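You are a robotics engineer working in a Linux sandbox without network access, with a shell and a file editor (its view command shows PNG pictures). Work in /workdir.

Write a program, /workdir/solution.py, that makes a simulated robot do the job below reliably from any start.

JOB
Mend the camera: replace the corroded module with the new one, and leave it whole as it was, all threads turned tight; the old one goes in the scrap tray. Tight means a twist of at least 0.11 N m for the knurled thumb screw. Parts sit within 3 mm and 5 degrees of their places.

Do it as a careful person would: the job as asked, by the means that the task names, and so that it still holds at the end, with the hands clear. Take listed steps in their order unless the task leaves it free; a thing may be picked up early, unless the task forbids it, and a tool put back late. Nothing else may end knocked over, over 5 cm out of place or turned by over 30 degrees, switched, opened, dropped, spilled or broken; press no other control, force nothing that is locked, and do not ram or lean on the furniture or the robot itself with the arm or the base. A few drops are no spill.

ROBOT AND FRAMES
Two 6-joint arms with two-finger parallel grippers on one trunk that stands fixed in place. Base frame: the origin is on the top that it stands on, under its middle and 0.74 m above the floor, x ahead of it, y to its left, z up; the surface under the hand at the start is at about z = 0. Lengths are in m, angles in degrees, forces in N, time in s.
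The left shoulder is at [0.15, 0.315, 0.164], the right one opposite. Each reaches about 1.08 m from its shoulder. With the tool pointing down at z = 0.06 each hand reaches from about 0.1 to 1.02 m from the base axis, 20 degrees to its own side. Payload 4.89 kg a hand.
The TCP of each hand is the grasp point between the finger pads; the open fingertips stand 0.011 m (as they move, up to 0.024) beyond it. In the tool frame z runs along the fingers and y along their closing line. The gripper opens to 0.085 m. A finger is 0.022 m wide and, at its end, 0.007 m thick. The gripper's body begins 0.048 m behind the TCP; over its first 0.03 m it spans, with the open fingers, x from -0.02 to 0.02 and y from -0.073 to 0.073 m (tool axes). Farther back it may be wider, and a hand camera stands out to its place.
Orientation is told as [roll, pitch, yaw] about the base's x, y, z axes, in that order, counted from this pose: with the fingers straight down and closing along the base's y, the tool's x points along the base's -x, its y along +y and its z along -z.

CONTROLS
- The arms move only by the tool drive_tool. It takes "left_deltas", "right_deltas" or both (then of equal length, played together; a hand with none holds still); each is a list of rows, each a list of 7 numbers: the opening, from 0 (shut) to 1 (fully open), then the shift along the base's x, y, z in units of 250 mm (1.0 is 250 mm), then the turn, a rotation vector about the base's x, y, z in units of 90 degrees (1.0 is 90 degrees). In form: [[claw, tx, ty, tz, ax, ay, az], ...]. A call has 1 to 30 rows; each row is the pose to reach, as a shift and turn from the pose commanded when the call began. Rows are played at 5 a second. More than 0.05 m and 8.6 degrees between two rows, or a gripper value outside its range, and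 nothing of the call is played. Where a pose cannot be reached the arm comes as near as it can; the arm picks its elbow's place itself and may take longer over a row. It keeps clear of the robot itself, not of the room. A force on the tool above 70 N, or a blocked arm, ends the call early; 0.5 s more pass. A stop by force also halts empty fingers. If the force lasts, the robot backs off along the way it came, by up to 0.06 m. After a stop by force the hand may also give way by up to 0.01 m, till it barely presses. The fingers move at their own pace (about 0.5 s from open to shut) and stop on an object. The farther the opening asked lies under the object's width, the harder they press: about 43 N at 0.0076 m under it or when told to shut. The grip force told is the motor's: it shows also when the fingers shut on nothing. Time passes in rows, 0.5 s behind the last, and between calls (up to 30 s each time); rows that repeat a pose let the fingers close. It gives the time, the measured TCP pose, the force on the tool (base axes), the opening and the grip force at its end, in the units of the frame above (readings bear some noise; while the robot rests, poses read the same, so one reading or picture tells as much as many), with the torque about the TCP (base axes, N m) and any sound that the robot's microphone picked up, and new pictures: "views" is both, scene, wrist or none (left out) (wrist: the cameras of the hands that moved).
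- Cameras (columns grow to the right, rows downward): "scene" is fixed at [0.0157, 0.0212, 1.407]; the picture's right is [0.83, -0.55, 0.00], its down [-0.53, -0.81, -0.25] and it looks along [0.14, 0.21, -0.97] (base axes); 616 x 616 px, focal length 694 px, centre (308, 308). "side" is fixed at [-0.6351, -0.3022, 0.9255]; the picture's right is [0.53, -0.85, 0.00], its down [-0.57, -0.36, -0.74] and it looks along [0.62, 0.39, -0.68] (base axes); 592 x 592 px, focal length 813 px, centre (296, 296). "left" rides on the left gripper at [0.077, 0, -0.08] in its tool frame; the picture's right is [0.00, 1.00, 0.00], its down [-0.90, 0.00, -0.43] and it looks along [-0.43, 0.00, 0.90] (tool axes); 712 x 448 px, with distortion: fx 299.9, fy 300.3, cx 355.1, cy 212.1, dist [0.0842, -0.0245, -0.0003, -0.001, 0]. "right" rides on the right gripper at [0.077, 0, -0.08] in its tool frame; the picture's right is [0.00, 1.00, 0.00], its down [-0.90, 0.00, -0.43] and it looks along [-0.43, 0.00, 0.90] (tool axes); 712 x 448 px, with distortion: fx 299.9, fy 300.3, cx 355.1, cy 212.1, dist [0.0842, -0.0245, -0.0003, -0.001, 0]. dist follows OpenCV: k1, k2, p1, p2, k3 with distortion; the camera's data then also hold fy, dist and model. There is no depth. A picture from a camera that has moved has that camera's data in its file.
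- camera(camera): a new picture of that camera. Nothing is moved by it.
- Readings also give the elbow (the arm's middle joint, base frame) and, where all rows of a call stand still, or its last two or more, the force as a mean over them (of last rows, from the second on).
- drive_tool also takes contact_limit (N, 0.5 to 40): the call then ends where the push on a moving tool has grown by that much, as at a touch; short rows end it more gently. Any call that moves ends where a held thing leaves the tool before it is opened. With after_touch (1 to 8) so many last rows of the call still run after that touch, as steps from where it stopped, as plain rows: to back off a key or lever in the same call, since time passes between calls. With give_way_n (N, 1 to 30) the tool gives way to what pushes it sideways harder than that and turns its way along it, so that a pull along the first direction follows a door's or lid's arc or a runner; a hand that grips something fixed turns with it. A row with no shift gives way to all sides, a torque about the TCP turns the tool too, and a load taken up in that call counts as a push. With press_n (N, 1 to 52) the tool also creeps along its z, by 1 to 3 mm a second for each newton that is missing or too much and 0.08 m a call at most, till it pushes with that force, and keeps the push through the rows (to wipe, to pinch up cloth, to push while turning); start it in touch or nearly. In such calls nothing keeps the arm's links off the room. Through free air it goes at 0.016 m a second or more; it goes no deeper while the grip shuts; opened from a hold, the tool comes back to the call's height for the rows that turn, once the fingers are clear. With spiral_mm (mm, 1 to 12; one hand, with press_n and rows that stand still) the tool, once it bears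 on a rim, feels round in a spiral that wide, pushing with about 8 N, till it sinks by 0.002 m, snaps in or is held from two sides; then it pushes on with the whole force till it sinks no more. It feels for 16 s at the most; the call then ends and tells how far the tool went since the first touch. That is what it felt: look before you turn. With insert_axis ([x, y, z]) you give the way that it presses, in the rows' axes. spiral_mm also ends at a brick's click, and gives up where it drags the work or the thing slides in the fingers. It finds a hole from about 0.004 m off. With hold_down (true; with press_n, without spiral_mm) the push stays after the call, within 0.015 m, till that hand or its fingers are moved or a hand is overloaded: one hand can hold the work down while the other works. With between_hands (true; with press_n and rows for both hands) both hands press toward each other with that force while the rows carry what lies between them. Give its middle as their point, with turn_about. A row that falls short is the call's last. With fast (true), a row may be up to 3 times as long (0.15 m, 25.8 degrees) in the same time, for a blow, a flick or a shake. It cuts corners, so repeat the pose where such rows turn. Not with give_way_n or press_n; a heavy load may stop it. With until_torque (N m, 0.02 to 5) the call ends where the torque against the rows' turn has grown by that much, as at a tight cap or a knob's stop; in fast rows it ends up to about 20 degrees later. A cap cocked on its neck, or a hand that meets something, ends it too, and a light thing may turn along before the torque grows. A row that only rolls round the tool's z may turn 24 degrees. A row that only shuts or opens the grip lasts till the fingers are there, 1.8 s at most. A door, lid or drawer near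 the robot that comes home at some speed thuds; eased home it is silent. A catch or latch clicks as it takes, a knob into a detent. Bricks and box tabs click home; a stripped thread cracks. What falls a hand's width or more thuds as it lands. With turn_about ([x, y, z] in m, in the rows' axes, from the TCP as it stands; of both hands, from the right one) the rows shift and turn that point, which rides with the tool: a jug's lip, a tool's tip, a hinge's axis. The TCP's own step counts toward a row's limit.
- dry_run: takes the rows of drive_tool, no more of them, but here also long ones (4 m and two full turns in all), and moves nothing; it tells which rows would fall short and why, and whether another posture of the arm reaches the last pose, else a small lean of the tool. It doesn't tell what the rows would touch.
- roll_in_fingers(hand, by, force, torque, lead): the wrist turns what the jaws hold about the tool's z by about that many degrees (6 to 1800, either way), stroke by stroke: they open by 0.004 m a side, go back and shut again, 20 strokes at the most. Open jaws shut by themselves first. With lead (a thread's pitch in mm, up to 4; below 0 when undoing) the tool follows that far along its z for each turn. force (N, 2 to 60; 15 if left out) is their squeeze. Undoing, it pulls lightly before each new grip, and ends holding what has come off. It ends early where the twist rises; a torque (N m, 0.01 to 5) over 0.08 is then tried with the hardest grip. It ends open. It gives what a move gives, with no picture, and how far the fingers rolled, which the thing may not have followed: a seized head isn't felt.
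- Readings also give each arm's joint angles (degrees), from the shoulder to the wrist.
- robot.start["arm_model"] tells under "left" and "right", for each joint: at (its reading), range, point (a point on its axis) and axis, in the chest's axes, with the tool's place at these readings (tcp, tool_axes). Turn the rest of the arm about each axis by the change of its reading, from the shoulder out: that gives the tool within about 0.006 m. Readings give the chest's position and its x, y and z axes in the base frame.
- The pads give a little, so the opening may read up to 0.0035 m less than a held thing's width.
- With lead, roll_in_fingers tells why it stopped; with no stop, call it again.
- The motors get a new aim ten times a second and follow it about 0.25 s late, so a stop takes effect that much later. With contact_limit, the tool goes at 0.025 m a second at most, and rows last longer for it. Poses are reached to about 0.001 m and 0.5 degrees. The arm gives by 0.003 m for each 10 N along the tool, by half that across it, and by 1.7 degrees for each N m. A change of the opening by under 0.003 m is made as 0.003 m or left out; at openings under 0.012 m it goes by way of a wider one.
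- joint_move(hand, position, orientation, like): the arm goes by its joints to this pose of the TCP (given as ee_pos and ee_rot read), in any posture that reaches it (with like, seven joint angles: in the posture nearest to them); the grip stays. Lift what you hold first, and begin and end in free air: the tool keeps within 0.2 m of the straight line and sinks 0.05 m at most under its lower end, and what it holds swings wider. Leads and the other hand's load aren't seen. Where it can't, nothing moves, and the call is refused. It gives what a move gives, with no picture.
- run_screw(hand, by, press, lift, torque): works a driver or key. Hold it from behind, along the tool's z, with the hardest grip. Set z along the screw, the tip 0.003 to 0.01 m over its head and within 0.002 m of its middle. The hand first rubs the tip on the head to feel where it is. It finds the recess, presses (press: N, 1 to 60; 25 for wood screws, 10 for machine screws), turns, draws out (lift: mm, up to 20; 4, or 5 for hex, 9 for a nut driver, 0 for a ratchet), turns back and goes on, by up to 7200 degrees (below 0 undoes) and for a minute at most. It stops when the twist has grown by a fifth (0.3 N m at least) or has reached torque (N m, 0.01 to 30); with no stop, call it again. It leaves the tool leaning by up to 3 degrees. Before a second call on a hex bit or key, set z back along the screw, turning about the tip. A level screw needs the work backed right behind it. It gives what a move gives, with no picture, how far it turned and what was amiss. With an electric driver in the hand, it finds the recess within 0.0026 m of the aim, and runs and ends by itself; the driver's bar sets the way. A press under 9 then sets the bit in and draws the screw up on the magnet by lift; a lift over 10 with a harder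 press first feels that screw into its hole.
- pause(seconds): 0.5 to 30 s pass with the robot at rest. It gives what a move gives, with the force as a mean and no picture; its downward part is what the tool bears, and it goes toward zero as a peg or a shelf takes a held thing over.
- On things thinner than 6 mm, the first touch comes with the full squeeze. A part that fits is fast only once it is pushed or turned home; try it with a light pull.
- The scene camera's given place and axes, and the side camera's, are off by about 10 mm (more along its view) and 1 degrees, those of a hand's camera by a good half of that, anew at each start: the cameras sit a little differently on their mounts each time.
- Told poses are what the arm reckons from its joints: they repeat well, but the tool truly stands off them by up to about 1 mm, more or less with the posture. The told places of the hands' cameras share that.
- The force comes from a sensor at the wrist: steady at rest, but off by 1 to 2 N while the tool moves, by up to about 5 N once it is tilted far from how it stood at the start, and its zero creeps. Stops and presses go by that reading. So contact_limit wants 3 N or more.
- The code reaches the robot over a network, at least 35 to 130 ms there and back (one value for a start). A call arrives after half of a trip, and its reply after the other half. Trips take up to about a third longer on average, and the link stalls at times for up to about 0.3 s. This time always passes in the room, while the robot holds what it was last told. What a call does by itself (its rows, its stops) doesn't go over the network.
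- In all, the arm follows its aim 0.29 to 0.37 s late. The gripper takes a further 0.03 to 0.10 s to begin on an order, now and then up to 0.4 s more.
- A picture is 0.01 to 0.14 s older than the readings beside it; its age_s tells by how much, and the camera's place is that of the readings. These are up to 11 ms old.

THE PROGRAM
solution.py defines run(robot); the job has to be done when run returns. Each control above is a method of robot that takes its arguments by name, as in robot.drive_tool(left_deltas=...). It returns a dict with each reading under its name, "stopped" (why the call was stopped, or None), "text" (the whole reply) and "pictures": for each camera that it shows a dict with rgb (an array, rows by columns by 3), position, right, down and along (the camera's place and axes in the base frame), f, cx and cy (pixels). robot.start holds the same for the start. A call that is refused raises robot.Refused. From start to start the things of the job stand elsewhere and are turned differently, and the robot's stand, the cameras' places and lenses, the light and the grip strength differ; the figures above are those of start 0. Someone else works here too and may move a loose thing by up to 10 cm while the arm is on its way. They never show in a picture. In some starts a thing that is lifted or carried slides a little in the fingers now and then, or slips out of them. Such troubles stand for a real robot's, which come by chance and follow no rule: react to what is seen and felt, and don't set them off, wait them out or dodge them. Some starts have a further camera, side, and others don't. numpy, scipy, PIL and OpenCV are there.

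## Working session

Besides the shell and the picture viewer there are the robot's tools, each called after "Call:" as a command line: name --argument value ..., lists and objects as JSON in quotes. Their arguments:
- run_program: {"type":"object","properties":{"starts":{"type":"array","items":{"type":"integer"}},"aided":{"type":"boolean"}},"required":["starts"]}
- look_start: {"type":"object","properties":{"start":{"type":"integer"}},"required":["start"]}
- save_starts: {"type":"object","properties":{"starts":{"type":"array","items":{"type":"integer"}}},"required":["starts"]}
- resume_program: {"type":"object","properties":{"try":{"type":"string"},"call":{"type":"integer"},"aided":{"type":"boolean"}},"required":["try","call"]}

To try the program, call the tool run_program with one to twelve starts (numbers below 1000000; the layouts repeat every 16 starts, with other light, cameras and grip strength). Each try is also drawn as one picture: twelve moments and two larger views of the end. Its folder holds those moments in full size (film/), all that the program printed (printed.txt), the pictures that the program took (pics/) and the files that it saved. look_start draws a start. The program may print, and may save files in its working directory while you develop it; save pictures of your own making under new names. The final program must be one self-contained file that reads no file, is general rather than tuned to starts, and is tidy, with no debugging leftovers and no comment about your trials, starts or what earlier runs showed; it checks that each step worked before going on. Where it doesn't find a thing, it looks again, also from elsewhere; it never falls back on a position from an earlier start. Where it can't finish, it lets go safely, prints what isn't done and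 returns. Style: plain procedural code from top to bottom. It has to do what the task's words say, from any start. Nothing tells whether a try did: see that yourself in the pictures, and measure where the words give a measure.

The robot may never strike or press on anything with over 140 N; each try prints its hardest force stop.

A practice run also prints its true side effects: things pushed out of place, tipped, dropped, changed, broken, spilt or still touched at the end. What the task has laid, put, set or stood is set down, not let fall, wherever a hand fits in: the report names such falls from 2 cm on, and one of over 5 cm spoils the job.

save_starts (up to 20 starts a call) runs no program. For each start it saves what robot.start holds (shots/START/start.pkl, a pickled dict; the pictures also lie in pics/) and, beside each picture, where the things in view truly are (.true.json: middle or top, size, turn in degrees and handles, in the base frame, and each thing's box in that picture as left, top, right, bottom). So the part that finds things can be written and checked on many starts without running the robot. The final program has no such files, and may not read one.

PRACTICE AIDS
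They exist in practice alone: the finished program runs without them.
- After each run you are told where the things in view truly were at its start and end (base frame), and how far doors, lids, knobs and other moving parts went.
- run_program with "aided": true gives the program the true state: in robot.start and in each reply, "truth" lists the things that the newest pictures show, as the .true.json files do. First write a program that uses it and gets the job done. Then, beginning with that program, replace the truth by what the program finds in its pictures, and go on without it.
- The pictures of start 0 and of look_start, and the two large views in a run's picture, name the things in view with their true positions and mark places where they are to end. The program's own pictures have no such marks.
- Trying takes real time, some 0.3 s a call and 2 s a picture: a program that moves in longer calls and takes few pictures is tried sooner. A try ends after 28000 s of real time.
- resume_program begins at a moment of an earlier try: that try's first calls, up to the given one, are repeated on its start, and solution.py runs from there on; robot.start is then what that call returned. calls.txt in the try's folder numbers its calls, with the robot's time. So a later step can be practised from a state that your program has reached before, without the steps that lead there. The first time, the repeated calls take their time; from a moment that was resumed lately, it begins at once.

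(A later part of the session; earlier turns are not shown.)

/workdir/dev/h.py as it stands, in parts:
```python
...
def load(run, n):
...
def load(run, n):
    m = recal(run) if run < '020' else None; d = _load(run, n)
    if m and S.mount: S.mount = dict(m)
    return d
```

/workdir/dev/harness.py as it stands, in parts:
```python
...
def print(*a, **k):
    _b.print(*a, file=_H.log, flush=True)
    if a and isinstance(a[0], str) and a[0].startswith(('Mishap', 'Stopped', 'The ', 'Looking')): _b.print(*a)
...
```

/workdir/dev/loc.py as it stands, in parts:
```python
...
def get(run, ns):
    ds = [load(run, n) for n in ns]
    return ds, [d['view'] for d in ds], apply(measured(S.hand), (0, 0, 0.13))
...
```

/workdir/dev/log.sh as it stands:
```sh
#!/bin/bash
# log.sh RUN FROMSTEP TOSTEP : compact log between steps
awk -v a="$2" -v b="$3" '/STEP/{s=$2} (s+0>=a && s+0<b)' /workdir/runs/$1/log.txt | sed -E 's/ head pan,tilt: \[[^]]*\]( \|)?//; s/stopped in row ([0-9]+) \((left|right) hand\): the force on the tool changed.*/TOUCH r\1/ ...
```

```bash
cd /workdir; dev/log.sh 047_start163 9 10 200 | grep -v "go \|pic v" | tail -42
```

```text
   c201 483 r shift_part>pick>straight 9 [0.3385,-0.6522,0.0269] [0.0,45.0,-155.1] F [-0.8,1.0,0.7] Tz -0.03 w 0.0409 
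   c202 485 r shift_part>pick>set_fingers 3 [0.3384,-0.6522,0.0269] [0.0,45.1,-155.1] F [-0.9,0.7,1.0] Tz 0.0 w 0.0299 
   c203 488 r pick>shift 10 [0.339,-0.6528,0.0426] [0.0,45.0,-155.1] F [-0.6,1.0,-0.2] Tz -0.02 w 0.0299 
   c204 490 r shift_part>pick>straight 5 [0.3394,-0.6519,0.1091] [0.1,45.0,-155.1] F [-1.1,1.2,-0.6] Tz -0.07 w 0.0299 
  HOLD new module False [0. 0. 0.] [0. 0. 0.] was err [-0.2  0.1  1.3] now err [-0.2  0.1  1.3] truth [0.354,-0.648,0.101] yaw -4.0 tilt 0 own yaw 175.9
   c207 498 r lower>shift 14 [0.3654,-0.6486,0.0544] [-0.4,-44.9,176.2] F [-2.4,-1.0,-0.7] Tz -0.21 w 0.0299 
   c208 501 r lower>shift 15 [0.3653,-0.6488,0.037] [-0.4,-44.9,176.2] F [-2.4,-1.0,0.2] Tz -0.21 w 0.0299 TOUCH r12
   c209 502 r set_down>let_go>set_fingers 3 [0.3653,-0.6488,0.0369] [-0.4,-44.9,176.2] F [-2.1,-1.1,-0.5] Tz -0.22 w 0.0389 
   c210 504 r set_down>draw_back>straight 5 [0.4072,-0.6516,0.0792] [-0.4,-44.9,176.2] F [-2.1,-1.1,-0.9] Tz -0.24 w 0.0389 
  FIT new module like 0.77 [ 349.9 -648.    21. ] z([0. 0. 1.]) y177.0 moved [-3.5 -0.1  0. ] [0.  0.  1.4] err [-4.1  0.  -0. ] truth [0.354,-0.648,0.021] yaw -4.0 tilt 0
  FIT new module like 0.90 [ 354.6 -647.6   21. ] z([0. 0. 1.]) y175.9 moved [1.2 0.3 0. ] [0.  0.  0.3] err [ 0.6  0.4 -0. ] truth [0.354,-0.648,0.021] yaw -4.0 tilt 0
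  PLAN ('new module','seat') right lean 7 w 0.03 seat board xy [ 0.  0. 45.] 0.2s
  FIT new module like 0.84 [ 354.4 -648.3   21. ] z([0. 0. 1.]) y176.3 moved [-0.2 -0.7  0. ] [0.  0.  0.5] err [ 0.4 -0.3 -0. ] truth [0.354,-0.648,0.021] yaw -4.0 tilt 0
   c217 516 r shift_part>pick>straight 3 [0.3542,-0.6518,0.0591] [0.1,6.9,-93.7] F [-0.3,-0.5,0.3] Tz 0.01 w 0.0409 
   c218 519 r shift_part>pick>straight 9 [0.3541,-0.6496,0.0375] [0.1,6.9,-93.7] F [-0.7,-0.5,-0.7] Tz 0.02 w 0.0409 
   c219 521 r shift_part>pick>set_fingers 3 [0.3541,-0.6496,0.0376] [0.1,6.9,-93.7] F [-0.7,-0.8,-0.6] Tz 0.01 w 0.0299 
   c220 524 r pick>shift 10 [0.3541,-0.6497,0.0534] [0.1,6.9,-93.7] F [-0.4,-0.3,-1.9] Tz 0.0 w 0.0299 
   c221 526 r shift_part>pick>straight 5 [0.3541,-0.6497,0.1198] [0.1,6.9,-93.7] F [-1.5,-0.6,-0.9] Tz -0.02 w 0.0299 
  HOLD new module False [0. 0. 0.] [0. 0. 0.] was err [ 0.5  0.4 -0.2] now err [ 0.5  0.4 -0.2] truth [0.224,-0.271,0.103] yaw 135.0 tilt 0 own yaw -45.1
   c225 535 r lower>shift 10 [0.225,-0.2689,0.0763] [0.1,7.1,44.9] F [-0.5,-1.2,-0.3] Tz -0.02 w 0.0299 
   c226 537 r lower>shift 13 [0.2262,-0.2686,0.0669] [0.1,7.1,44.9] F [0.2,-0.8,-2.1] Tz 0.0 w 0.0299 TOUCH r8
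   c227 538 r ease_in>shift 2 [0.2261,-0.2687,0.0674] [0.1,6.8,44.9] F [1.6,1.5,-1.2] Tz 0.0 w 0.0299 
   c228 539 r ease_in>shift 6 [0.2263,-0.2689,0.0665] [0.1,7.1,44.9] F [-0.5,-0.4,-0.6] Tz 0.0 w 0.0299 TOUCH r4
  EASED 4.9
   c229 540 r plug_in>shift 2 [0.2262,-0.269,0.0665] [0.1,6.9,44.9] F [0.4,1.3,2.6] Tz -0.01 w 0.0299 
   c230 542 r plug_in>shift 2 [0.2261,-0.2689,0.0665] [-0.1,6.9,44.8] F [1.5,-0.9,5.1] Tz 0.0 w 0.0299 
   c231 543 r plug_in>shift 2 [0.2264,-0.2689,0.0665] [0.1,7.2,44.9] F [-3.1,-1.6,9.5] Tz -0.01 w 0.0299 
   c232 544 r plug_in>shift 2 [0.2262,-0.2688,0.0665] [-0.1,7.1,44.9] F [-0.7,-2.0,11.9] Tz -0.01 w 0.0299 
   c233 545 r plug_in>shift 2 [0.2262,-0.2688,0.065] [-0.1,7.1,44.9] F [-0.6,-2.1,13.8] Tz 0.0 w 0.0299 
   c234 546 r plug_in>shift 2 [0.2264,-0.2689,0.065] [0.1,7.1,44.9] F [-3.8,-0.8,18.3] Tz -0.02 w 0.0299 
   c235 547 r plug_in>shift 2 [0.2263,-0.2687,0.0649] [-0.1,7.2,44.9] F [-2.8,-2.9,21.0] Tz -0.01 w 0.0299 
   c236 548 r plug_in>shift 2 [0.2259,-0.2689,0.0618] [-0.1,6.9,44.9] F [1.6,0.5,13.2] Tz 0.02 w 0.0299 heard: snap
   c237 550 r plug_in>shift 2 [0.226,-0.2689,0.0614] [0.0,7.0,44.9] F [-1.1,-2.8,18.1] Tz 0.02 w 0.0299 
   c238 551 r plug_in>shift 2 [0.226,-0.2689,0.0614] [0.0,7.0,44.9] F [-3.0,-2.8,21.2] Tz 0.07 w 0.0299 
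   c239 552 r plug_in>shift 2 [0.226,-0.2689,0.0613] [-0.1,6.9,44.8] F [-2.1,-1.5,27.5] Tz -0.12 w 0.0299 
   c240 553 r plug_in>shift 2 [0.226,-0.2685,0.0612] [-0.1,6.9,44.8] F [-3.0,-0.9,29.9] Tz 0.09 w 0.0299 
   c241 554 r plug_in>shift 2 [0.2258,-0.2686,0.0612] [-0.1,6.8,44.9] F [4.9,1.0,5.4] Tz 0.0 w 0.0299 
  PLUGGED -0.4
   c242 556 r is_fast>shift 2 [0.2257,-0.2687,0.0613] [-0.1,6.5,44.8] F [7.9,2.0,-5.3] Tz 0.04 w 0.0299 
   c243 557 r put_in>let_go>set_fingers 3 [0.2258,-0.2687,0.0612] [-0.1,6.5,44.9] F [-1.2,-0.9,-0.3] Tz 0.01 w 0.0377 
   c244 559 r put_in>draw_back>straight 5 [0.2295,-0.2646,0.1215] [-0.1,7.0,44.9] F [-0.8,-1.7,-0.7] Tz -0.04 w 0.0377 
  FIT new module like 0.90 [ 225.7 -270.1   45. ] z([0. 0. 1.]) y-45.4 moved [ 1.  -0.1  0. ] [ 0.   0.  -0.4] err [ 0.7 -0.1  0. ] truth [0.225,-0.27,0.045] yaw 135.0 tilt 0
```

```bash
cd /workdir; for s in 165 166 175; do echo == $s; dev/log.sh 047_start$s 9 10 230 | grep -v "^   c\|pic v" | uniq | head -60; done; cat dev/plug.py
```

```text
== 165
  STEP 9 call 180
Done: scrap the old module
  FIT new module like 0.89 [ 152.3 -500.3   15. ] z([ 0.455 -0.891  0.   ]) y-63.0 moved [0.1 0.4 0. ] [ 0.   0.  -0.6] err [ 1.3 -0.3  0. ] truth [0.151,-0.5,0.015] yaw -62.0 tilt 90
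  PLAN ('new module','seat') right lean 30 w 0.013 stage board xy [ 194. -174.   21.] 1.4s
  FIT new module like 0.80 [ 152.7 -501.5   15. ] z([ 0.472 -0.881  0.   ]) y-61.8 moved [ 0.4 -1.2  0. ] [-0.  -0.   1.1] err [ 1.7 -1.5  0. ] truth [0.151,-0.5,0.015] yaw -62.0 tilt 90
  HOLD new module False [0. 0. 0.] [0. 0. 0.] was err [ 0.3 -1.1  2.7] now err [ 0.3 -1.1  2.7] truth [0.274,-0.565,0.1] yaw 27.0 tilt 3 own yaw -153.1
  FIT new module like 0.78 [ 274.4 -564.5   21. ] z([0. 0. 1.]) y-154.4 moved [0.4 2.2 0. ] [ 0.   0.  -1.5] err [ 0.4  0.5 -0. ] truth [0.274,-0.565,0.021] yaw 27.0 tilt 0
  FIT new module like 0.87 [ 275.2 -564.3   21. ] z([0. 0. 1.]) y-153.2 moved [1.2 2.4 0. ] [ 0.   0.  -0.3] err [ 1.2  0.7 -0. ] truth [0.274,-0.565,0.021] yaw 27.0 tilt 0
  PLAN ('new module','seat') right lean 7 w 0.03 seat board xy [ 0. -0. 45.] 0.1s
  FIT new module like 0.83 [ 275.3 -564.5   21. ] z([0. 0. 1.]) y-153.0 moved [ 0.  -0.2  0. ] [0.  0.  0.2] err [ 1.3  0.5 -0. ] truth [0.274,-0.565,0.021] yaw 27.0 tilt 0
  HOLD new module False [0. 0. 0.] [0. 0. 0.] was err [0.4 0.7 0.6] now err [0.4 0.7 0.6] truth [0.259,-0.307,0.103] yaw 135.0 tilt 1 own yaw -44.9
  EASED -1.6
  PLUGGED -2.2
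Mishap: the new module does not go into its place
  HOLD new module False [0. 0. 0.] [0. 0. 0.] was err [-0.3  0.5 -7.5] now err [-0.3  0.5 -7.5] truth [0.26,-0.306,0.109] yaw 135.0 tilt 1 own yaw 45.0
  FIT new module like 0.87 [ 295.9 -525.5   21. ] z([0. 0. 1.]) y-37.4 moved [1.3 0.9 0. ] [ 0.   0.  -4.3] err [ 0.9  0.5 -0. ] truth [0.295,-0.526,0.021] yaw 57.0 tilt 0
  PLAN ('new module','seat') right lean 7 w 0.03 seat board xy [ 0.  0. 45.] 0.1s
  FIT new module like 0.84 [ 296.  -525.3   21. ] z([0. 0. 1.]) y-33.0 moved [0.1 0.2 0. ] [0.  0.  4.4] err [ 1.   0.7 -0. ] truth [0.295,-0.526,0.021] yaw 57.0 tilt 0
  HOLD new module False [0. 0. 0.] [0. 0. 0.] was err [1.2 0.3 0. ] now err [1.2 0.3 0. ] truth [0.259,-0.306,0.103] yaw 45.0 tilt 0 own yaw -45.2
  EASED 6.2
  PLUGGED 5.9
  EASED 6.1
  PLUGGED 6.0
  EASED 5.7
  PLUGGED 5.6
  EASED 5.5
  PLUGGED 5.5
  EASED 5.5
  PLUGGED 5.3
  EASED 5.2
  PLUGGED 5.1
  EASED 5.1
  PLUGGED 4.8
Mishap: the new module does not go into its place
  HOLD new module False [0. 0. 0.] [0. 0. 0.] was err [0.7 0.5 2.3] now err [0.7 0.5 2.3] truth [0.258,-0.307,0.098] yaw 45.0 tilt 1 own yaw 44.8
  FIT new module like 0.85 [ 294.9 -525.    21. ] z([0. 0. 1.]) y-39.4 moved [0.  1.1 0. ] [ 0.   0.  -6.4] err [ 0.9  0.  -0. ] truth [0.294,-0.525,0.021] yaw -33.0 tilt 0
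  PLAN ('new module','seat') right lean 7 w 0.03 seat board xy [ 0. -0. 45.] 0.1s
  FIT new module like 0.86 [ 294.9 -524.4   21. ] z([0. 0. 1.]) y-32.8 moved [-0.1  0.6  0. ] [0.  0.  6.6] err [ 0.9  0.6 -0. ] truth [0.294,-0.525,0.021] yaw -33.0 tilt 0
  HOLD new module False [0. 0. 0.] [0. 0. 0.] was err [ 0.8  0.7 -0.4] now err [ 0.8  0.7 -0.4] truth [0.259,-0.306,0.103] yaw -45.0 tilt 0 own yaw -44.8
  EASED 5.2
  PLUGGED -0.4
  FIT new module like 0.90 [ 261.6 -305.1   45. ] z([0. 0. 1.]) y-45.3 moved [1.4 0.4 0. ] [ 0.   0.  -0.3] err [1.6 0.9 0. ] truth [0.26,-0.306,0.045] yaw -45.0 tilt 0
== 166
  STEP 9 call 182
Done: scrap the old module
  FIT new module like 0.85 [ 249.5 -494.2   15. ] z([ 0.521 -0.854  0.   ]) y-58.6 moved [-0.1 -0.2  0. ] [-0.   0.  -0.4] err [ 1.5 -0.2  0. ] truth [0.248,-0.494,0.015] yaw -58.0 tilt 90
  PLAN ('new module','seat') right lean 45 w 0.03 stage board xy [ 201. -208.   21.] 1.4s
  FIT new module like 0.86 [ 249.5 -494.9   15. ] z([ 0.52  -0.854  0.   ]) y-58.6 moved [-0.  -0.7  0. ] [-0. -0. -0.] err [ 1.5 -0.9  0. ] truth [0.248,-0.494,0.015] yaw -58.0 tilt 90
  HOLD new module False [0. 0. 0.] [0. 0. 0.] was err [0.9 0.  1.4] now err [0.9 0.  1.4] truth [0.255,-0.594,0.101] yaw 1.0 tilt 0 own yaw -178.7
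  FIT new module like 0.78 [ 254.9 -593.5   21. ] z([0. 0. 1.]) y-179.1 moved [-0.6  0.7  0. ] [ 0.   0.  -0.4] err [-0.1  0.5 -0. ] truth [0.255,-0.594,0.021] yaw 1.0 tilt 0
  FIT new module like 0.85 [ 255.8 -593.7   21. ] z([0. 0. 1.]) y-175.6 moved [0.3 0.6 0. ] [0. 0. 3.] err [ 0.8  0.3 -0. ] truth [0.255,-0.594,0.021] yaw 1.0 tilt 0
  PLAN ('new module','seat') right lean 7 w 0.03 seat board xy [ 0.  0. 45.] 0.1s
  FIT new module like 0.00 [ 261.8 -613.9   21. ] z([0. 0. 1.]) y143.5 moved [  6.  -20.2   0. ] [  0.    0.  -40.9] err [ -6.2 -92.9   6. ] truth [0.268,-0.521,0.015] yaw 3.0 tilt 90
  FIT new module like 0.84 [ 268.3 -520.6   15. ] z([ 0.055 -0.998  0.   ]) y-86.9 moved [0.1 0.6 0. ] [ 0.  -0.  -0.8] err [0.3 0.4 0. ] truth [0.268,-0.521,0.015] yaw 3.0 tilt 90
  FIT new module like 0.80 [ 268.2 -521.7   15. ] z([ 0.042 -0.999  0.   ]) y-87.6 moved [-0.1 -1.2  0. ] [ 0.   0.  -0.7] err [ 0.2 -0.7  0. ] truth [0.268,-0.521,0.015] yaw 3.0 tilt 90
  PLAN ('new module','seat') right lean 45 w 0.03 stage board xy [ 187. -137.   21.] 1.4s
  FIT new module like 0.85 [ 267.8 -522.    15. ] z([ 0.05  -0.999  0.   ]) y-87.1 moved [-0.4 -0.3  0. ] [0.  0.  0.4] err [-0.2 -1.   0. ] truth [0.268,-0.521,0.015] yaw 3.0 tilt 90
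  HOLD new module False [0. 0. 0.] [0. 0. 0.] was err [ 0.2 -0.2  0.6] now err [ 0.2 -0.2  0.6] truth [0.295,-0.534,0.102] yaw -88.0 tilt 0 own yaw -177.6
  FIT new module like 0.77 [ 295.9 -533.4   21. ] z([0. 0. 1.]) y-177.1 moved [0.  0.7 0. ] [0.  0.  0.5] err [ 0.9  0.6 -0. ] truth [0.295,-0.534,0.021] yaw -88.0 tilt 0
  FIT new module like 0.84 [ 295.7 -533.4   21. ] z([0. 0. 1.]) y-173.5 moved [-0.2  0.7  0. ] [0.  0.  4.1] err [ 0.7  0.6 -0. ] truth [0.295,-0.534,0.021] yaw -88.0 tilt 0
  PLAN ('new module','seat') right lean 7 w 0.03 seat board xy [ 0.  0. 45.] 0.1s
  FIT new module like 0.84 [ 295.5 -533.6   21. ] z([0. 0. 1.]) y-177.9 moved [-0.2 -0.2  0. ] [ 0.   0.  -4.4] err [ 0.5  0.4 -0. ] truth [0.295,-0.534,0.021] yaw -88.0 tilt 0
  HOLD new module False [0. 0. 0.] [0. 0. 0.] was err [ 0.4 -0.5  0.2] now err [ 0.4 -0.5  0.2] truth [0.26,-0.305,0.103] yaw 45.0 tilt 0 own yaw -45.2
  EASED 6.1
  PLUGGED 5.8
  EASED 5.7
  PLUGGED 5.5
  EASED 5.5
  PLUGGED 5.3
  EASED 5.2
  PLUGGED 4.9
  EASED 5.0
  PLUGGED 4.8
  EASED 4.6
  PLUGGED -2.5
Mishap: the new module does not go into its place
  HOLD new module False [0. 0. 0.] [0. 0. 0.] was err [-0.  -0.1 -8.5] now err [-0.  -0.1 -8.5] truth [0.256,-0.307,0.109] yaw 45.0 tilt 0 own yaw 44.8
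  FIT new module like 0.90 [ 296.2 -533.6   21. ] z([-0.  0.  1.]) y-15.3 moved [0.6 0.6 0. ] [ 0.  -0.  -0.1] err [ 1.2  0.4 -0. ] truth [0.295,-0.534,0.021] yaw -15.0 tilt 0
  PLAN ('new module','seat') right lean 7 w 0.03 seat board xy [ 0.  0. 45.] 0.1s
  FIT new module like 0.85 [ 296.  -533.4   21. ] z([-0.  0.  1.]) y-15.0 moved [-0.2  0.1  0. ] [-0.   0.   0.2] err [ 1.   0.6 -0. ] truth [0.295,-0.534,0.021] yaw -15.0 tilt 0
  HOLD new module False [0. 0. 0.] [0. 0. 0.] was err [-0.6 -0.8  0. ] now err [-0.6 -0.8  0. ] truth [0.261,-0.304,0.103] yaw 135.0 tilt 0 own yaw 135.0
  EASED 4.9
  PLUGGED -0.4
  FIT new module like 0.90 [ 260.8 -304.8   45. ] z([0. 0. 1.]) y134.4 moved [0.4 0.4 0. ] [ 0.   0.  -0.5] err [0.8 1.2 0. ] truth [0.26,-0.306,0.045] yaw 135.0 tilt 1
== 175
  STEP 9 call 225
Done: scrap the old module
  FIT new module like 0.86 [-63.  102.3  15. ] z([-0.593  0.805  0.   ]) y38.3 moved [0.3 0.6 0. ] [0.  0.  0.6] err [ 0.   1.3 -0. ] truth [-0.063,0.101,0.015] yaw 125.0 tilt 90
  PLAN ('new module','seat') right lean 60 w 0.013 stage board xy [348. 121.  21.] 0.7s
  FIT new module like 0.88 [-62.3 101.7  15. ] z([-0.612  0.791  0.   ]) y39.7 moved [ 0.6 -0.6  0. ] [0.  0.  1.4] err [ 0.7  0.7 -0. ] truth [-0.063,0.101,0.015] yaw 125.0 tilt 90
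  HOLD new module False [0. 0. 0.] [0. 0. 0.] was err [-1.6  0.6  0.2] now err [-1.6  0.6  0.2] truth [-0.088,0.198,0.103] yaw -21.0 tilt 1 own yaw 158.2
  FIT new module like 0.86 [-87.  197.5  21. ] z([0. 0. 1.]) y159.6 moved [ 2. -1.  0.] [0.  0.  1.3] err [ 1.   0.5 -0. ] truth [-0.088,0.197,0.021] yaw -21.0 tilt 0
  FIT new module like 0.84 [-87.5 197.4  21. ] z([0. 0. 1.]) y159.5 moved [ 1.5 -1.1  0. ] [0.  0.  1.2] err [ 0.5  0.4 -0. ] truth [-0.088,0.197,0.021] yaw -21.0 tilt 0
  PLAN ('new module','seat') right lean 0 w 0.03 seat board xy [ 0.  0. 45.] 0.2s
  FIT new module like 0.83 [-87.2 197.8  21. ] z([0. 0. 1.]) y159.3 moved [0.2 0.3 0. ] [ 0.   0.  -0.2] err [ 0.8  0.8 -0. ] truth [-0.088,0.197,0.021] yaw -21.0 tilt 0
  HOLD new module False [0. 0. 0.] [0. 0. 0.] was err [-0.2  1.   0.3] now err [-0.2  1.   0.3] truth [0.032,-0.15,0.103] yaw -90.0 tilt 0 own yaw 90.3
  EASED 5.2
  PLUGGED -5.6
  FIT new module like 0.88 [  27.9 -150.1   45. ] z([0. 0. 1.]) y89.8 moved [-3.9 -0.6  0. ] [ 0.   0.  -0.2] err [-4.1 -0.1  0. ] truth [0.032,-0.15,0.045] yaw -90.0 tilt 1
import sys,re
for run in sys.argv[1:]:
    print('==',run); cur=[]
    for l in open('/workdir/runs/%s/log.txt'%run):
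        m=re.search(r'(plug_in|is_fast)>shift_by>straight \d+ \[(.*?)\] \[.*?\] F \[(.*?)\]',l)
        if m:
            z=float(m[2].split(',')[2])*1000; f=[float(x) for x in m[3].split(',')]
            cur.append('%s%.1f/%.0f%s'%('^' if m[1]=='is_fast' else '',z-60,f[2],'!' if 'snap' in l else ''))
        elif "PLAN ('new module', 'seat')" in l and ' seat board' in l: print(' ',l.split(')')[1].split('board')[0]); seen=1
        elif 'EASED' in l and not cur: e=l.split()[1]
        elif 'PLUGGED' in l: print('    E%s'%e,' '.join(cur if len(cur)>12 or '!' in ''.join(cur) or '-v' in run else cur[:1]+cur[-3:]),'P'+l.split()[1]); cur=[]
        elif cur and ('let_go' in l or 'Mishap' in l): print('   ',' '.join(cur)); cur=[]
        if 'Mishap' in l and 'module' in l: print('  ',l.strip())
```

```bash
cd /workdir; dev/log.sh 047_start163 10 13 200 | grep -v "^   c\|pic v" | cut -c1-200; cat > /tmp/tr.py <<'E'
import pickle,glob,sys
run=sys.argv[1]; last=None
for f in sorted(glob.glob('/workdir/runs/%s/v*.pkl'%run)):
    d=pickle.load(open(f,'rb'))
    t=[(x['name'][:8],tuple(x['centre']),x['yaw'],x.get('tilt')) for x in d['truth'] or [] if any(n in x['name'] for n in sys.argv[2:])]
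    if t!=last and t: print(f[-8:], '%.0f'%d['S']['reply']['t'], t); last=t
E
python3 /tmp/tr.py 047_start163 "new module" ring shroud | tail -22
```

```text
  STEP 10 call 245
Done: fit the new module
  FIT ring like 0.99 [ 1.348e+02 -6.810e+01  1.000e-01] z([0. 0. 1.]) y0.1 moved [1.2 0.  0. ] [0. 0. 0.] err [ 0.8 -0.1  0.1] truth [0.134,-0.068,0.005] yaw 0.0 tilt 0
  PLAN ('ring','seat') right lean 0 w 0.038 seat board xy [ 0.  0. 48.] 0.2s
  FIT ring like 0.99 [ 1.352e+02 -6.840e+01  1.000e-01] z([0. 0. 1.]) y0.1 moved [ 0.4 -0.3  0. ] [0. 0. 0.] err [ 1.2 -0.4  0.1] truth [0.134,-0.068,0.005] yaw 0.0 tilt 0
  HOLD ring True [-1.3  1.3 -0.1] [-0.2 -0.2 -0. ] was err [ 0.4 -0.9  0. ] now err [-0.9  0.4 -0.1] truth [0.224,-0.269,0.087] yaw -45.0 tilt 0 own yaw -45.1
  EASED 0.1
  FIT ring like 1.00 [ 226.4 -270.6   48. ] z([0. 0. 1.]) y-44.9 moved [ 1.7 -0.7  0. ] [0. 0. 0.] err [ 1.4 -0.6  0. ] truth [0.225,-0.27,0.053] yaw -45.0 tilt 0
  STEP 11 call 264
Done: fit the ring
  FIT shroud like 0.92 [ 1.946e+02 -8.780e+01  1.000e-01] z([0. 0. 1.]) y45.1 moved [0.9 0.1 0. ] [0. 0. 0.] err [ 0.6 -0.8  0.1] truth [0.194,-0.087,0.018] yaw 45.0 tilt 0
  PLAN ('shroud','seat') right lean 0 w 0.05 seat board xy [ 0.  0. 28.] 0.2s
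  FIT shroud like 0.95 [ 1.949e+02 -8.820e+01  1.000e-01] z([0. 0. 1.]) y45.1 moved [ 0.3 -0.4  0. ] [0. 0. 0.] err [ 0.9 -1.2  0.1] truth [0.194,-0.087,0.018] yaw 45.0 tilt 0
  HOLD shroud True [2.2 2.2 0.1] [-0.  0.  0.] was err [-1.4 -1.1  0.1] now err [0.8 1.1 0.2] truth [0.226,-0.269,0.1] yaw -45.0 tilt 0 own yaw -44.5
  EASED 19.1
  EASED 18.8
  EASED 18.7
  EASED 19.0
  EASED 19.2
  EASED 19.4
  EASED 19.2
  EASED 18.8
  EASED 5.0
  EASED 5.2
  EASED 5.6
  EASED 6.0
  EASED 5.8
  EASED 5.9
  EASED 5.7
  EASED 5.5
  EASED 5.5
  EASED 5.8
  EASED 5.7
Mishap: the shroud does not go into its place
  HOLD shroud False [0. 0. 0.] [0. 0. 0.] was err [ 0.3  1.2 -0.7] now err [ 0.3  1.2 -0.7] truth [0.226,-0.272,0.101] yaw -45.0 tilt 1 own yaw -44.9
  FIT shroud like 0.93 [ 1.945e+02 -8.970e+01  1.000e-01] z([0. 0. 1.]) y15.1 moved [ 1. -2.  0.] [0. 0. 0.] err [ 0.5 -0.7  0.1] truth [0.194,-0.089,0.018] yaw 15.0 tilt 0
  PLAN ('shroud','seat') right lean 0 w 0.05 seat board xy [ 0.  0. 28.] 0.2s
  FIT shroud like 0.95 [ 1.948e+02 -9.000e+01  1.000e-01] z([0. 0. 1.]) y15.1 moved [ 0.3 -0.2  0. ] [0. 0. 0.] err [ 0.8 -1.   0.1] truth [0.194,-0.089,0.018] yaw 15.0 tilt 0
  HOLD shroud True [1.5 1.5 0.6] [-0.  0. -0.] was err [-1.2 -0.6 -0.3] now err [0.3 0.9 0.3] truth [0.226,-0.269,0.1] yaw -45.0 tilt 0 own yaw -45.0
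  EASED 0.5
  FIT shroud like 0.87 [ 224.9 -271.2   28. ] z([0. 0. 1.]) y-44.9 moved [ 0.2 -1.3  0. ] [0. 0. 0.] err [-0.1 -0.2  0. ] truth [0.225,-0.271,0.046] yaw -45.0 tilt 0
  STEP 12 call 401
Done: fit the shroud
  FIT cover like 1.00 [ 333.9 -548.     0. ] z([0. 0. 1.]) y0.2 moved [ 0.6 -0.2  0. ] [0.  0.  0.1] err [ 0.9  0.  -0.5] truth [0.333,-0.548,0.028] yaw 0.0 tilt 0
  PLAN ('cover','seat') right lean 0 w 0.058 seat board xy [ 0.  0. 34.] 0.2s
  FIT cover like 0.99 [ 333.8 -548.     0. ] z([0. 0. 1.]) y0.3 moved [-0.1 -0.1  0. ] [0.  0.  0.1] err [ 0.8 -0.  -0.5] truth [0.333,-0.548,0.028] yaw 0.0 tilt 0
  HOLD cover True [1.5 0.  0.1] [ 0.   0.  -0.1] was err [0.3 0.4 0.3] now err [1.8 0.4 0.4] truth [0.333,-0.548,0.109] yaw 0.0 tilt 0 own yaw 0.2
  HOLD cover False [0. 0. 0.] [0. 0. 0.] was err [ 1.3 -2.   0.2] now err [ 1.3 -2.   0.2] truth [0.224,-0.268,0.109] yaw -45.0 tilt 0 own yaw -45.2
  EASED 4.1
  EASED 4.3
  EASED 4.6
  EASED 4.8
  EASED 4.2
  EASED 0.0
  PRESSED -0.2
  FIT cover like 0.98 [ 224.9 -270.2   34. ] z([0. 0. 1.]) y-44.8 moved [ 0.2 -0.3  0. ] [0.  0.  0.1] err [ 0.9 -0.2 -0.5] truth [0.224,-0.27,0.062] yaw -45.0 tilt 0
v001.pkl 10 [('infrared', (0.225, -0.27, 0.053), -45.0, 0), ('lens shr', (0.225, -0.27, 0.046), -45.0, 0), ('new modu', (0.185, -0.408, 0.015), -97.0, 90)]
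v016.pkl 359 [('infrared', (0.225, -0.27, 0.053), -45.0, 0), ('lens shr', (0.194, -0.088, 0.1), 45.0, 0), ('new modu', (0.185, -0.408, 0.015), -97.0, 90)]
v017.pkl 370 [('infrared', (0.225, -0.27, 0.053), -45.0, 0), ('lens shr', (0.194, -0.087, 0.018), 45.0, 0), ('new modu', (0.185, -0.408, 0.015), -97.0, 90)]
v018.pkl 387 [('infrared', (0.134, -0.068, 0.087), 0.0, 0), ('lens shr', (0.194, -0.087, 0.018), 45.0, 0), ('new modu', (0.185, -0.408, 0.015), -97.0, 90)]
v019.pkl 397 [('infrared', (0.134, -0.068, 0.005), 0.0, 0), ('lens shr', (0.194, -0.087, 0.018), 45.0, 0), ('new modu', (0.185, -0.408, 0.015), -97.0, 90)]
v025.pkl 456 [('infrared', (0.134, -0.068, 0.005), 0.0, 0), ('lens shr', (0.194, -0.087, 0.018), 45.0, 0), ('new modu', (0.353, -0.646, 0.097), 172.0, 90)]
v026.pkl 466 [('infrared', (0.134, -0.068, 0.005), 0.0, 0), ('lens shr', (0.194, -0.087, 0.018), 45.0, 0), ('new modu', (0.353, -0.646, 0.015), -156.0, 90)]
v029.pkl 494 [('infrared', (0.134, -0.068, 0.005), 0.0, 0), ('lens shr', (0.194, -0.087, 0.018), 45.0, 0), ('new modu', (0.354, -0.648, 0.101), -4.0, 0)]
v030.pkl 504 [('infrared', (0.134, -0.068, 0.005), 0.0, 0), ('lens shr', (0.194, -0.087, 0.018), 45.0, 0), ('new modu', (0.354, -0.648, 0.021), -4.0, 0)]
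v033.pkl 532 [('infrared', (0.134, -0.068, 0.005), 0.0, 0), ('lens shr', (0.194, -0.087, 0.018), 45.0, 0), ('new modu', (0.224, -0.271, 0.103), 135.0, 0)]
v034.pkl 559 [('infrared', (0.134, -0.068, 0.005), 0.0, 0), ('lens shr', (0.194, -0.087, 0.018), 45.0, 0), ('new modu', (0.225, -0.27, 0.045), 135.0, 0)]
v037.pkl 578 [('infrared', (0.224, -0.269, 0.087), -45.0, 0), ('lens shr', (0.194, -0.087, 0.018), 45.0, 0), ('new modu', (0.225, -0.27, 0.045), 135.0, 0)]
v038.pkl 590 [('infrared', (0.225, -0.27, 0.053), -45.0, 0), ('lens shr', (0.194, -0.087, 0.018), 45.0, 0), ('new modu', (0.225, -0.27, 0.045), 135.0, 0)]
v041.pkl 610 [('infrared', (0.225, -0.27, 0.053), -45.0, 0), ('lens shr', (0.226, -0.269, 0.1), -45.0, 0), ('new modu', (0.225, -0.27, 0.045), 135.0, 0)]
v042.pkl 736 [('infrared', (0.225, -0.273, 0.054), -47.0, 5), ('lens shr', (0.226, -0.272, 0.101), -45.0, 1), ('new modu', (0.225, -0.272, 0.046), 135.0, 5)]
v043.pkl 754 [('infrared', (0.225, -0.273, 0.054), -47.0, 5), ('lens shr', (0.194, -0.089, 0.018), 15.0, 0), ('new modu', (0.225, -0.272, 0.046), 135.0, 5)]
v045.pkl 770 [('infrared', (0.225, -0.273, 0.054), -47.0, 5), ('lens shr', (0.226, -0.269, 0.1), -45.0, 0), ('new modu', (0.225, -0.272, 0.046), 135.0, 5)]
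v046.pkl 782 [('infrared', (0.224, -0.273, 0.054), -47.0, 5), ('lens shr', (0.225, -0.271, 0.046), -45.0, 0), ('new modu', (0.225, -0.272, 0.046), 135.0, 5)]
v051.pkl 864 [('infrared', (0.223, -0.271, 0.054), -46.0, 4), ('lens shr', (0.224, -0.27, 0.046), -48.0, 0), ('new modu', (0.223, -0.27, 0.046), 135.0, 4)]
```

```bash
cd /workdir; python3 dev/plug.py 047_start165 047_start175 047_start166 | cut -c1-330; dev/log.sh 047_start165 9 10 200 | grep -A14 "HOLD.*0.259,-0.307,0.103"
```

```text
== 047_start165
   right lean 7 w 0.03 seat 
    E-1.6 0.1/3 0.1/7 -0.5/8 -0.5/6 P-2.2
   Mishap: the new module does not go into its place
   right lean 7 w 0.03 seat 
    E6.2 7.4/4 7.3/28 7.1/31 7.2/5 P5.9
    E6.1 7.3/5 7.2/29 7.2/31 7.2/5 P6.0
    E5.7 6.9/3 6.8/28 6.8/31 6.8/5 P5.6
    E5.5 6.9/4 6.8/27 6.7/31 6.6/6 P5.5
    E5.5 6.7/3 6.6/29 6.5/33 6.5/8 P5.3
    E5.2 6.4/4 6.4/27 6.3/31 6.2/5 P5.1
    E5.1 6.3/4 6.1/30 6.0/33 6.1/8 P4.8
   Mishap: the new module does not go into its place
   right lean 7 w 0.03 seat 
    E5.2 6.4/4 6.4/7 6.3/13 6.3/16 5.8/17 5.8/22 5.8/24 2.9/20 1.1/18! 1.1/23 1.0/26 0.8/29 0.9/6 P-0.4
    ^0.9/-2 ^0.9/-5
== 047_start175
   right lean 0 w 0.03 seat 
    E5.2 5.9/2 5.9/4 5.7/8 5.6/14 5.5/17 5.5/20 5.4/22 5.3/28 5.0/31 3.7/31 2.6/31 2.0/31 0.8/32 -5.0/19! -5.0/6 P-5.6
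    ^-5.0/-7
== 047_start166
   right lean 7 w 0.03 seat 
   right lean 7 w 0.03 seat 
    E6.1 7.6/3 7.4/29 7.3/32 7.3/7 P5.8
    E5.7 7.2/4 7.1/29 7.0/32 7.0/7 P5.5
    E5.5 7.0/3 6.9/30 6.8/32 6.9/8 P5.3
    E5.2 6.7/3 6.6/29 6.4/32 6.5/7 P4.9
    E5.0 6.5/3 6.4/29 6.3/32 6.3/7 P4.8
    E4.6 6.1/3 6.1/6 6.1/12 6.1/15 6.1/17 6.0/23 6.0/28 5.9/29 5.8/32 4.4/32 3.2/32 2.0/32 0.9/33 -1.0/32 -0.9/5 P-2.5
   Mishap: the new module does not go into its place
   right lean 7 w 0.03 seat 
    E4.9 6.2/4 6.2/7 6.2/12 6.1/15 6.0/17 4.4/17 4.4/20 4.4/24 1.2/20! 1.2/23 1.1/26 1.0/27 0.9/34 0.9/6 P-0.4
    ^1.0/-2 ^1.0/-6
  HOLD new module False [0. 0. 0.] [0. 0. 0.] was err [0.4 0.7 0.6] now err [0.4 0.7 0.6] truth [0.259,-0.307,0.103] yaw 135.0 tilt 1 own yaw -44.9
   c210 487 r lower>shift 10 [0.2603,-0.3052,0.0765] [0.0,7.0,45.0] F [-0.2,0.6,0.4] Tz 0.0 w 0.03 
   c211 489 r lower>shift 13 [0.2609,-0.3055,0.0601] [0.0,7.0,45.0] F [0.3,0.6,-0.1] Tz 0.01 w 0.03 TOUCH r11
  EASED -1.6
   c212 490 r plug_in>shift 2 [0.261,-0.3055,0.0601] [0.0,7.0,45.0] F [-1.4,0.5,3.4] Tz 0.01 w 0.03 
   c213 491 r plug_in>shift 2 [0.261,-0.3055,0.0601] [0.0,7.1,45.0] F [-2.4,0.4,6.6] Tz 0.0 w 0.03 
   c214 492 r plug_in>shift 2 [0.2606,-0.3052,0.0595] [-0.1,7.0,45.0] F [0.2,-0.3,7.5] Tz 0.02 w 0.03 
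   c215 494 r plug_in>shift 2 [0.2607,-0.3052,0.0595] [0.0,7.1,45.0] F [-1.8,0.2,6.5] Tz 0.02 w 0.03 
  PLUGGED -2.2
Mishap: the new module does not go into its place
   c216 495 r recover>shift 5 [0.2601,-0.3051,0.1182] [0.0,7.0,45.0] F [-0.3,1.2,-0.8] Tz 0.03 w 0.03 
  c217 pic v030 right ['attempt','recover']
  HOLD new module False [0. 0. 0.] [0. 0. 0.] was err [-0.3  0.5 -7.5] now err [-0.3  0.5 -7.5] truth [0.26,-0.306,0.109] yaw 135.0 tilt 1 own yaw 45.0
   c218 499 r recover>carry_to>go 13 [0.2953,-0.5266,0.1199] [0.3,7.0,-33.0] F [-0.3,1.0,-0.7] Tz 0.02 w 0.03 
   c219 502 r lower>shift 14 [0.2951,-0.5265,0.0555] [0.3,7.0,-32.9] F [-0.1,0.4,0.2] Tz -0.01 w 0.03 
```

```bash
cd /workdir; dev/log.sh 047_start163 11 12 200 | awk '/HOLD shroud True/{n++} n==1' | sed -E 's/ r (put_in|ease_in|lower)>/ /; s/Tz.* w [0-9.]+//' | awk 'NR<14 || (NR>40 && NR<125)' | cut -c1-120
```

```text
  HOLD shroud True [2.2 2.2 0.1] [-0.  0.  0.] was err [-1.4 -1.1  0.1] now err [0.8 1.1 0.2] truth [0.226,-0.269,0.1] y
   c276 612 r shift_part>carry_to>go 2 [0.2229,-0.2718,0.1145] [0.0,-0.2,-135.2] F [-0.8,-0.1,-0.8]  
   c277 614 shift 9 [0.2229,-0.2716,0.0802] [0.0,-0.2,-135.2] F [-0.5,-0.3,0.8]  TOUCH r9
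   c278 615 shift 2 [0.2229,-0.2716,0.0803] [0.0,-0.2,-135.2] F [-0.6,-0.4,0.3]  
   c279 617 shift 13 [0.2235,-0.2713,0.0796] [0.0,-0.1,-135.1] F [-0.5,-0.7,0.4]  TOUCH r4
  EASED 19.1
   c280 618 shift 2 [0.2231,-0.2713,0.0827] [0.0,-0.2,-135.2] F [-0.3,-1.2,-0.8]  
   c281 619 r shift_part>put_in>straight 2 [0.2236,-0.2722,0.0829] [0.0,-0.2,-135.2] F [-0.7,-1.3,-0.7]  
   c282 620 shift 17 [0.224,-0.2722,0.0797] [0.0,-0.2,-135.2] F [-0.5,-1.2,0.6]  TOUCH r4
   c283 621 shift 2 [0.224,-0.2722,0.0798] [0.0,-0.2,-135.1] F [-0.6,-1.7,0.4]  
   c284 623 shift 13 [0.2244,-0.2718,0.0793] [-0.1,0.1,-135.1] F [-0.8,-0.9,0.1]  TOUCH r4
  EASED 18.8
   c285 624 shift 2 [0.2243,-0.2718,0.0826] [-0.1,-0.4,-135.1] F [-0.9,-0.5,-1.1]  
   c309 654 shift 13 [0.224,-0.2723,0.0797] [0.0,-0.2,-135.1] F [-1.5,-0.1,0.6]  TOUCH r4
  EASED 19.2
   c310 655 shift 2 [0.2234,-0.2728,0.0828] [0.0,-0.2,-135.1] F [-0.3,0.1,-0.6]  
   c311 656 r shift_part>put_in>straight 2 [0.225,-0.2714,0.0827] [0.0,-0.2,-135.1] F [-0.4,-0.8,-0.9]  
   c312 658 shift 17 [0.2248,-0.2713,0.0798] [0.0,-0.2,-135.2] F [-0.4,-1.0,-0.1]  TOUCH r4
   c313 659 shift 2 [0.2247,-0.2713,0.0799] [0.0,-0.2,-135.1] F [-0.9,-1.4,-0.3]  
   c314 660 shift 13 [0.2256,-0.2711,0.0793] [-0.4,0.0,-135.0] F [-0.1,-0.3,0.5]  TOUCH r4
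  EASED 18.8
   c315 661 shift 2 [0.2249,-0.2715,0.082] [-0.3,0.0,-135.0] F [-0.1,-0.9,-0.9]  
   c316 662 r shift_part>put_in>straight 2 [0.2249,-0.2704,0.082] [-0.3,0.0,-135.0] F [-0.2,-0.5,-0.6]  
   c317 665 shift 16 [0.225,-0.2703,0.0656] [-0.3,0.0,-135.0] F [0.0,-0.4,0.6]  TOUCH r11
   c318 666 shift 2 [0.225,-0.2703,0.0656] [-0.3,0.0,-135.0] F [0.1,-0.4,0.5]  
   c319 668 shift 6 [0.225,-0.2704,0.0655] [-0.3,0.0,-135.0] F [-0.2,-0.5,0.9]  TOUCH r4
  EASED 5.0
   c320 669 shift 2 [0.2247,-0.2704,0.0686] [-0.3,0.0,-135.0] F [-0.2,-0.6,-0.8]  
   c321 670 r shift_part>put_in>straight 2 [0.2242,-0.2697,0.0684] [-0.3,0.0,-135.0] F [0.0,-0.5,-0.5]  
   c322 671 shift 9 [0.2242,-0.2698,0.0658] [-0.3,0.0,-135.0] F [-0.6,-0.8,-0.4]  TOUCH r4
   c323 672 shift 2 [0.2242,-0.2698,0.0658] [-0.3,0.0,-135.0] F [-0.7,-0.7,-0.5]  
   c324 674 shift 6 [0.2243,-0.2699,0.0657] [-0.3,0.0,-135.0] F [-0.4,-0.9,-0.2]  TOUCH r3
  EASED 5.2
   c325 675 shift 2 [0.2243,-0.2698,0.0687] [-0.3,0.0,-135.0] F [-1.4,-0.3,-1.3]  
   c326 676 r shift_part>put_in>straight 2 [0.2238,-0.2696,0.0691] [-0.2,0.2,-135.0] F [1.4,-0.3,-0.5]  
   c327 677 shift 10 [0.2237,-0.2693,0.066] [0.0,-0.1,-135.1] F [-0.1,-0.5,0.6]  TOUCH r4
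   c328 678 shift 2 [0.2237,-0.2694,0.066] [0.0,-0.1,-135.1] F [-0.6,-0.6,0.1]  
   c329 680 shift 6 [0.2237,-0.2693,0.0661] [0.0,-0.1,-135.1] F [-0.4,-0.6,0.3]  TOUCH r4
  EASED 5.6
   c330 681 shift 2 [0.2229,-0.2692,0.0693] [0.0,-0.2,-135.1] F [-0.4,-0.8,-0.5]  
   c331 682 r shift_part>put_in>straight 2 [0.2226,-0.2697,0.0694] [0.1,0.0,-135.0] F [1.7,0.6,-0.2]  
   c332 684 shift 10 [0.2222,-0.2699,0.0664] [0.2,-0.1,-135.1] F [0.5,-0.7,0.4]  TOUCH r4
   c333 685 shift 2 [0.2221,-0.2695,0.0668] [0.1,-0.1,-135.1] F [2.8,-2.7,-0.5]  
   c334 686 shift 6 [0.2223,-0.2697,0.0665] [-0.2,-0.1,-135.0] F [0.5,-0.8,0.4]  TOUCH r4
  EASED 6.0
   c335 687 shift 2 [0.2218,-0.2698,0.069] [0.0,0.0,-135.1] F [3.2,-0.8,-2.0]  
   c336 688 r shift_part>put_in>straight 2 [0.2218,-0.2704,0.0694] [-0.1,0.0,-135.0] F [1.9,0.5,-0.3]  
   c337 690 shift 10 [0.2215,-0.2705,0.0674] [0.1,0.1,-135.0] F [0.0,-0.3,-0.4]  TOUCH r4
   c338 691 shift 2 [0.2215,-0.2703,0.0677] [0.3,-0.1,-135.1] F [3.8,0.2,-1.1]  
   c339 692 shift 6 [0.2219,-0.2704,0.0663] [0.1,-0.4,-135.1] F [-0.6,-0.9,-0.2]  TOUCH r4
   c340 693 shift 2 [0.2217,-0.2704,0.0665] [0.3,-0.2,-135.1] F [3.6,-0.9,-0.8]  
   c341 695 shift 6 [0.2219,-0.2704,0.0663] [0.1,-0.4,-135.1] F [0.0,-0.8,0.1]  TOUCH r4
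  EASED 5.8
   c342 696 shift 2 [0.2215,-0.2702,0.0692] [0.3,-0.2,-135.1] F [4.3,-0.3,-2.2]  
   c343 697 r shift_part>put_in>straight 2 [0.2214,-0.2711,0.0693] [0.2,0.0,-134.9] F [4.2,2.1,-0.8]  
   c344 698 shift 10 [0.2216,-0.2715,0.0668] [0.4,0.0,-135.0] F [2.2,0.6,0.6]  TOUCH r4
   c345 700 shift 2 [0.2219,-0.2716,0.067] [-0.1,-0.3,-135.0] F [1.1,-0.9,0.3]  
   c346 701 shift 6 [0.2221,-0.2712,0.0664] [-0.1,-0.4,-135.0] F [0.6,-0.3,0.1]  TOUCH r4
  EASED 5.9
   c347 702 shift 2 [0.2219,-0.2719,0.0691] [-0.1,-0.3,-135.0] F [2.2,0.1,-1.9]  
   c348 703 r shift_part>put_in>straight 2 [0.2219,-0.272,0.0692] [-0.1,-0.1,-135.0] F [2.3,1.6,-1.4]  
   c349 705 shift 10 [0.2219,-0.272,0.0666] [-0.1,0.2,-135.0] F [3.0,2.2,-0.2]  TOUCH r5
   c350 706 shift 2 [0.2219,-0.272,0.0666] [0.0,0.2,-135.0] F [2.8,1.9,-0.2]  
   c351 707 shift 6 [0.2222,-0.2718,0.0662] [-0.1,-0.1,-135.0] F [0.6,0.2,0.4]  TOUCH r4
  EASED 5.7
   c352 708 shift 2 [0.2219,-0.2723,0.0689] [-0.1,0.0,-135.0] F [1.5,1.4,-1.9]  
   c353 710 r shift_part>put_in>straight 2 [0.222,-0.2726,0.0692] [-0.3,0.1,-135.1] F [0.2,3.4,0.5]  
   c354 711 shift 10 [0.222,-0.2726,0.0667] [-0.3,0.2,-135.1] F [2.1,2.3,-0.1]  TOUCH r4
   c355 712 shift 2 [0.2224,-0.2726,0.0667] [-0.5,-0.1,-135.0] F [-0.8,1.9,0.6]  
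   c356 714 shift 6 [0.2227,-0.2722,0.066] [-0.3,-0.2,-135.1] F [0.2,0.1,-0.3]  TOUCH r4
   c357 715 shift 2 [0.2227,-0.2723,0.0662] [-0.3,-0.2,-135.1] F [-0.3,-0.3,-0.5]  
   c358 716 shift 6 [0.2227,-0.2722,0.066] [-0.3,-0.2,-135.1] F [0.1,-0.2,0.2]  TOUCH r4
  EASED 5.5
   c359 717 shift 2 [0.2225,-0.2727,0.0688] [-0.3,-0.1,-135.1] F [1.7,1.0,-1.4]  
   c360 718 r shift_part>put_in>straight 2 [0.2227,-0.2731,0.0693] [-0.5,0.1,-135.1] F [0.7,3.5,0.3]  
   c361 720 shift 10 [0.2227,-0.273,0.0662] [-0.4,0.0,-135.1] F [1.4,2.8,-0.5]  TOUCH r4
   c362 721 shift 2 [0.223,-0.273,0.0662] [-0.5,-0.2,-135.0] F [-1.6,1.7,0.4]  
   c363 722 shift 6 [0.2232,-0.2728,0.066] [-0.4,-0.3,-135.1] F [-0.5,-0.1,0.2]  TOUCH r4
  EASED 5.5
   c364 723 shift 2 [0.2238,-0.2734,0.069] [0.0,-0.3,-135.1] F [-0.9,2.0,-1.2]  
   c365 724 r shift_part>put_in>straight 2 [0.2238,-0.2734,0.069] [0.0,-0.3,-135.1] F [-0.7,1.8,-1.1]  
   c366 726 shift 10 [0.2241,-0.2729,0.0664] [0.0,-0.3,-135.1] F [-0.5,0.0,-0.4]  TOUCH r4
   c367 727 shift 2 [0.2241,-0.2731,0.0665] [-0.2,-0.1,-135.1] F [0.1,3.4,0.1]  
   c368 728 shift 6 [0.2241,-0.2729,0.0663] [0.0,-0.3,-135.1] F [0.0,0.3,-0.2]  TOUCH r3
  EASED 5.8
   c369 730 shift 2 [0.2236,-0.2732,0.0686] [-0.2,-0.2,-135.2] F [0.1,3.3,-2.3]  
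   c370 731 r shift_part>put_in>straight 2 [0.2249,-0.2728,0.0688] [-0.1,-0.3,-135.1] F [-1.6,0.8,-0.7]  
   c371 732 shift 10 [0.2248,-0.2726,0.0663] [0.1,-0.3,-135.1] F [-1.0,-0.8,-0.9]  TOUCH r4
   c372 733 shift 2 [0.2248,-0.2726,0.0663] [0.1,-0.4,-135.1] F [-0.9,-0.6,-1.1]  
   c373 734 shift 6 [0.2248,-0.2725,0.0662] [0.1,-0.4,-135.1] F [-0.7,-1.2,-0.1]  TOUCH r4
  EASED 5.7
Mishap: the shroud does not go into its place
   c374 736 r recover>shift 4 [0.2245,-0.2726,0.1148] [0.0,-0.4,-135.1] F [-0.4,-0.9,-0.8]  
  c375 pic v042 right ['attempt','recover']
  HOLD shroud False [0. 0. 0.] [0. 0. 0.] was err [ 0.3  1.2 -0.7] now err [ 0.3  1.2 -0.7] truth [0.226,-0.272,0.101] y
   c376 740 r recover>carry_to>go 11 [0.194,-0.0904,0.1141] [-0.3,0.2,-75.1] F [-0.8,-0.9,0.0]  
   c377 743 shift 14 [0.1941,-0.0907,0.0509] [-0.3,0.1,-75.1] F [-0.9,-0.9,0.0]  
```

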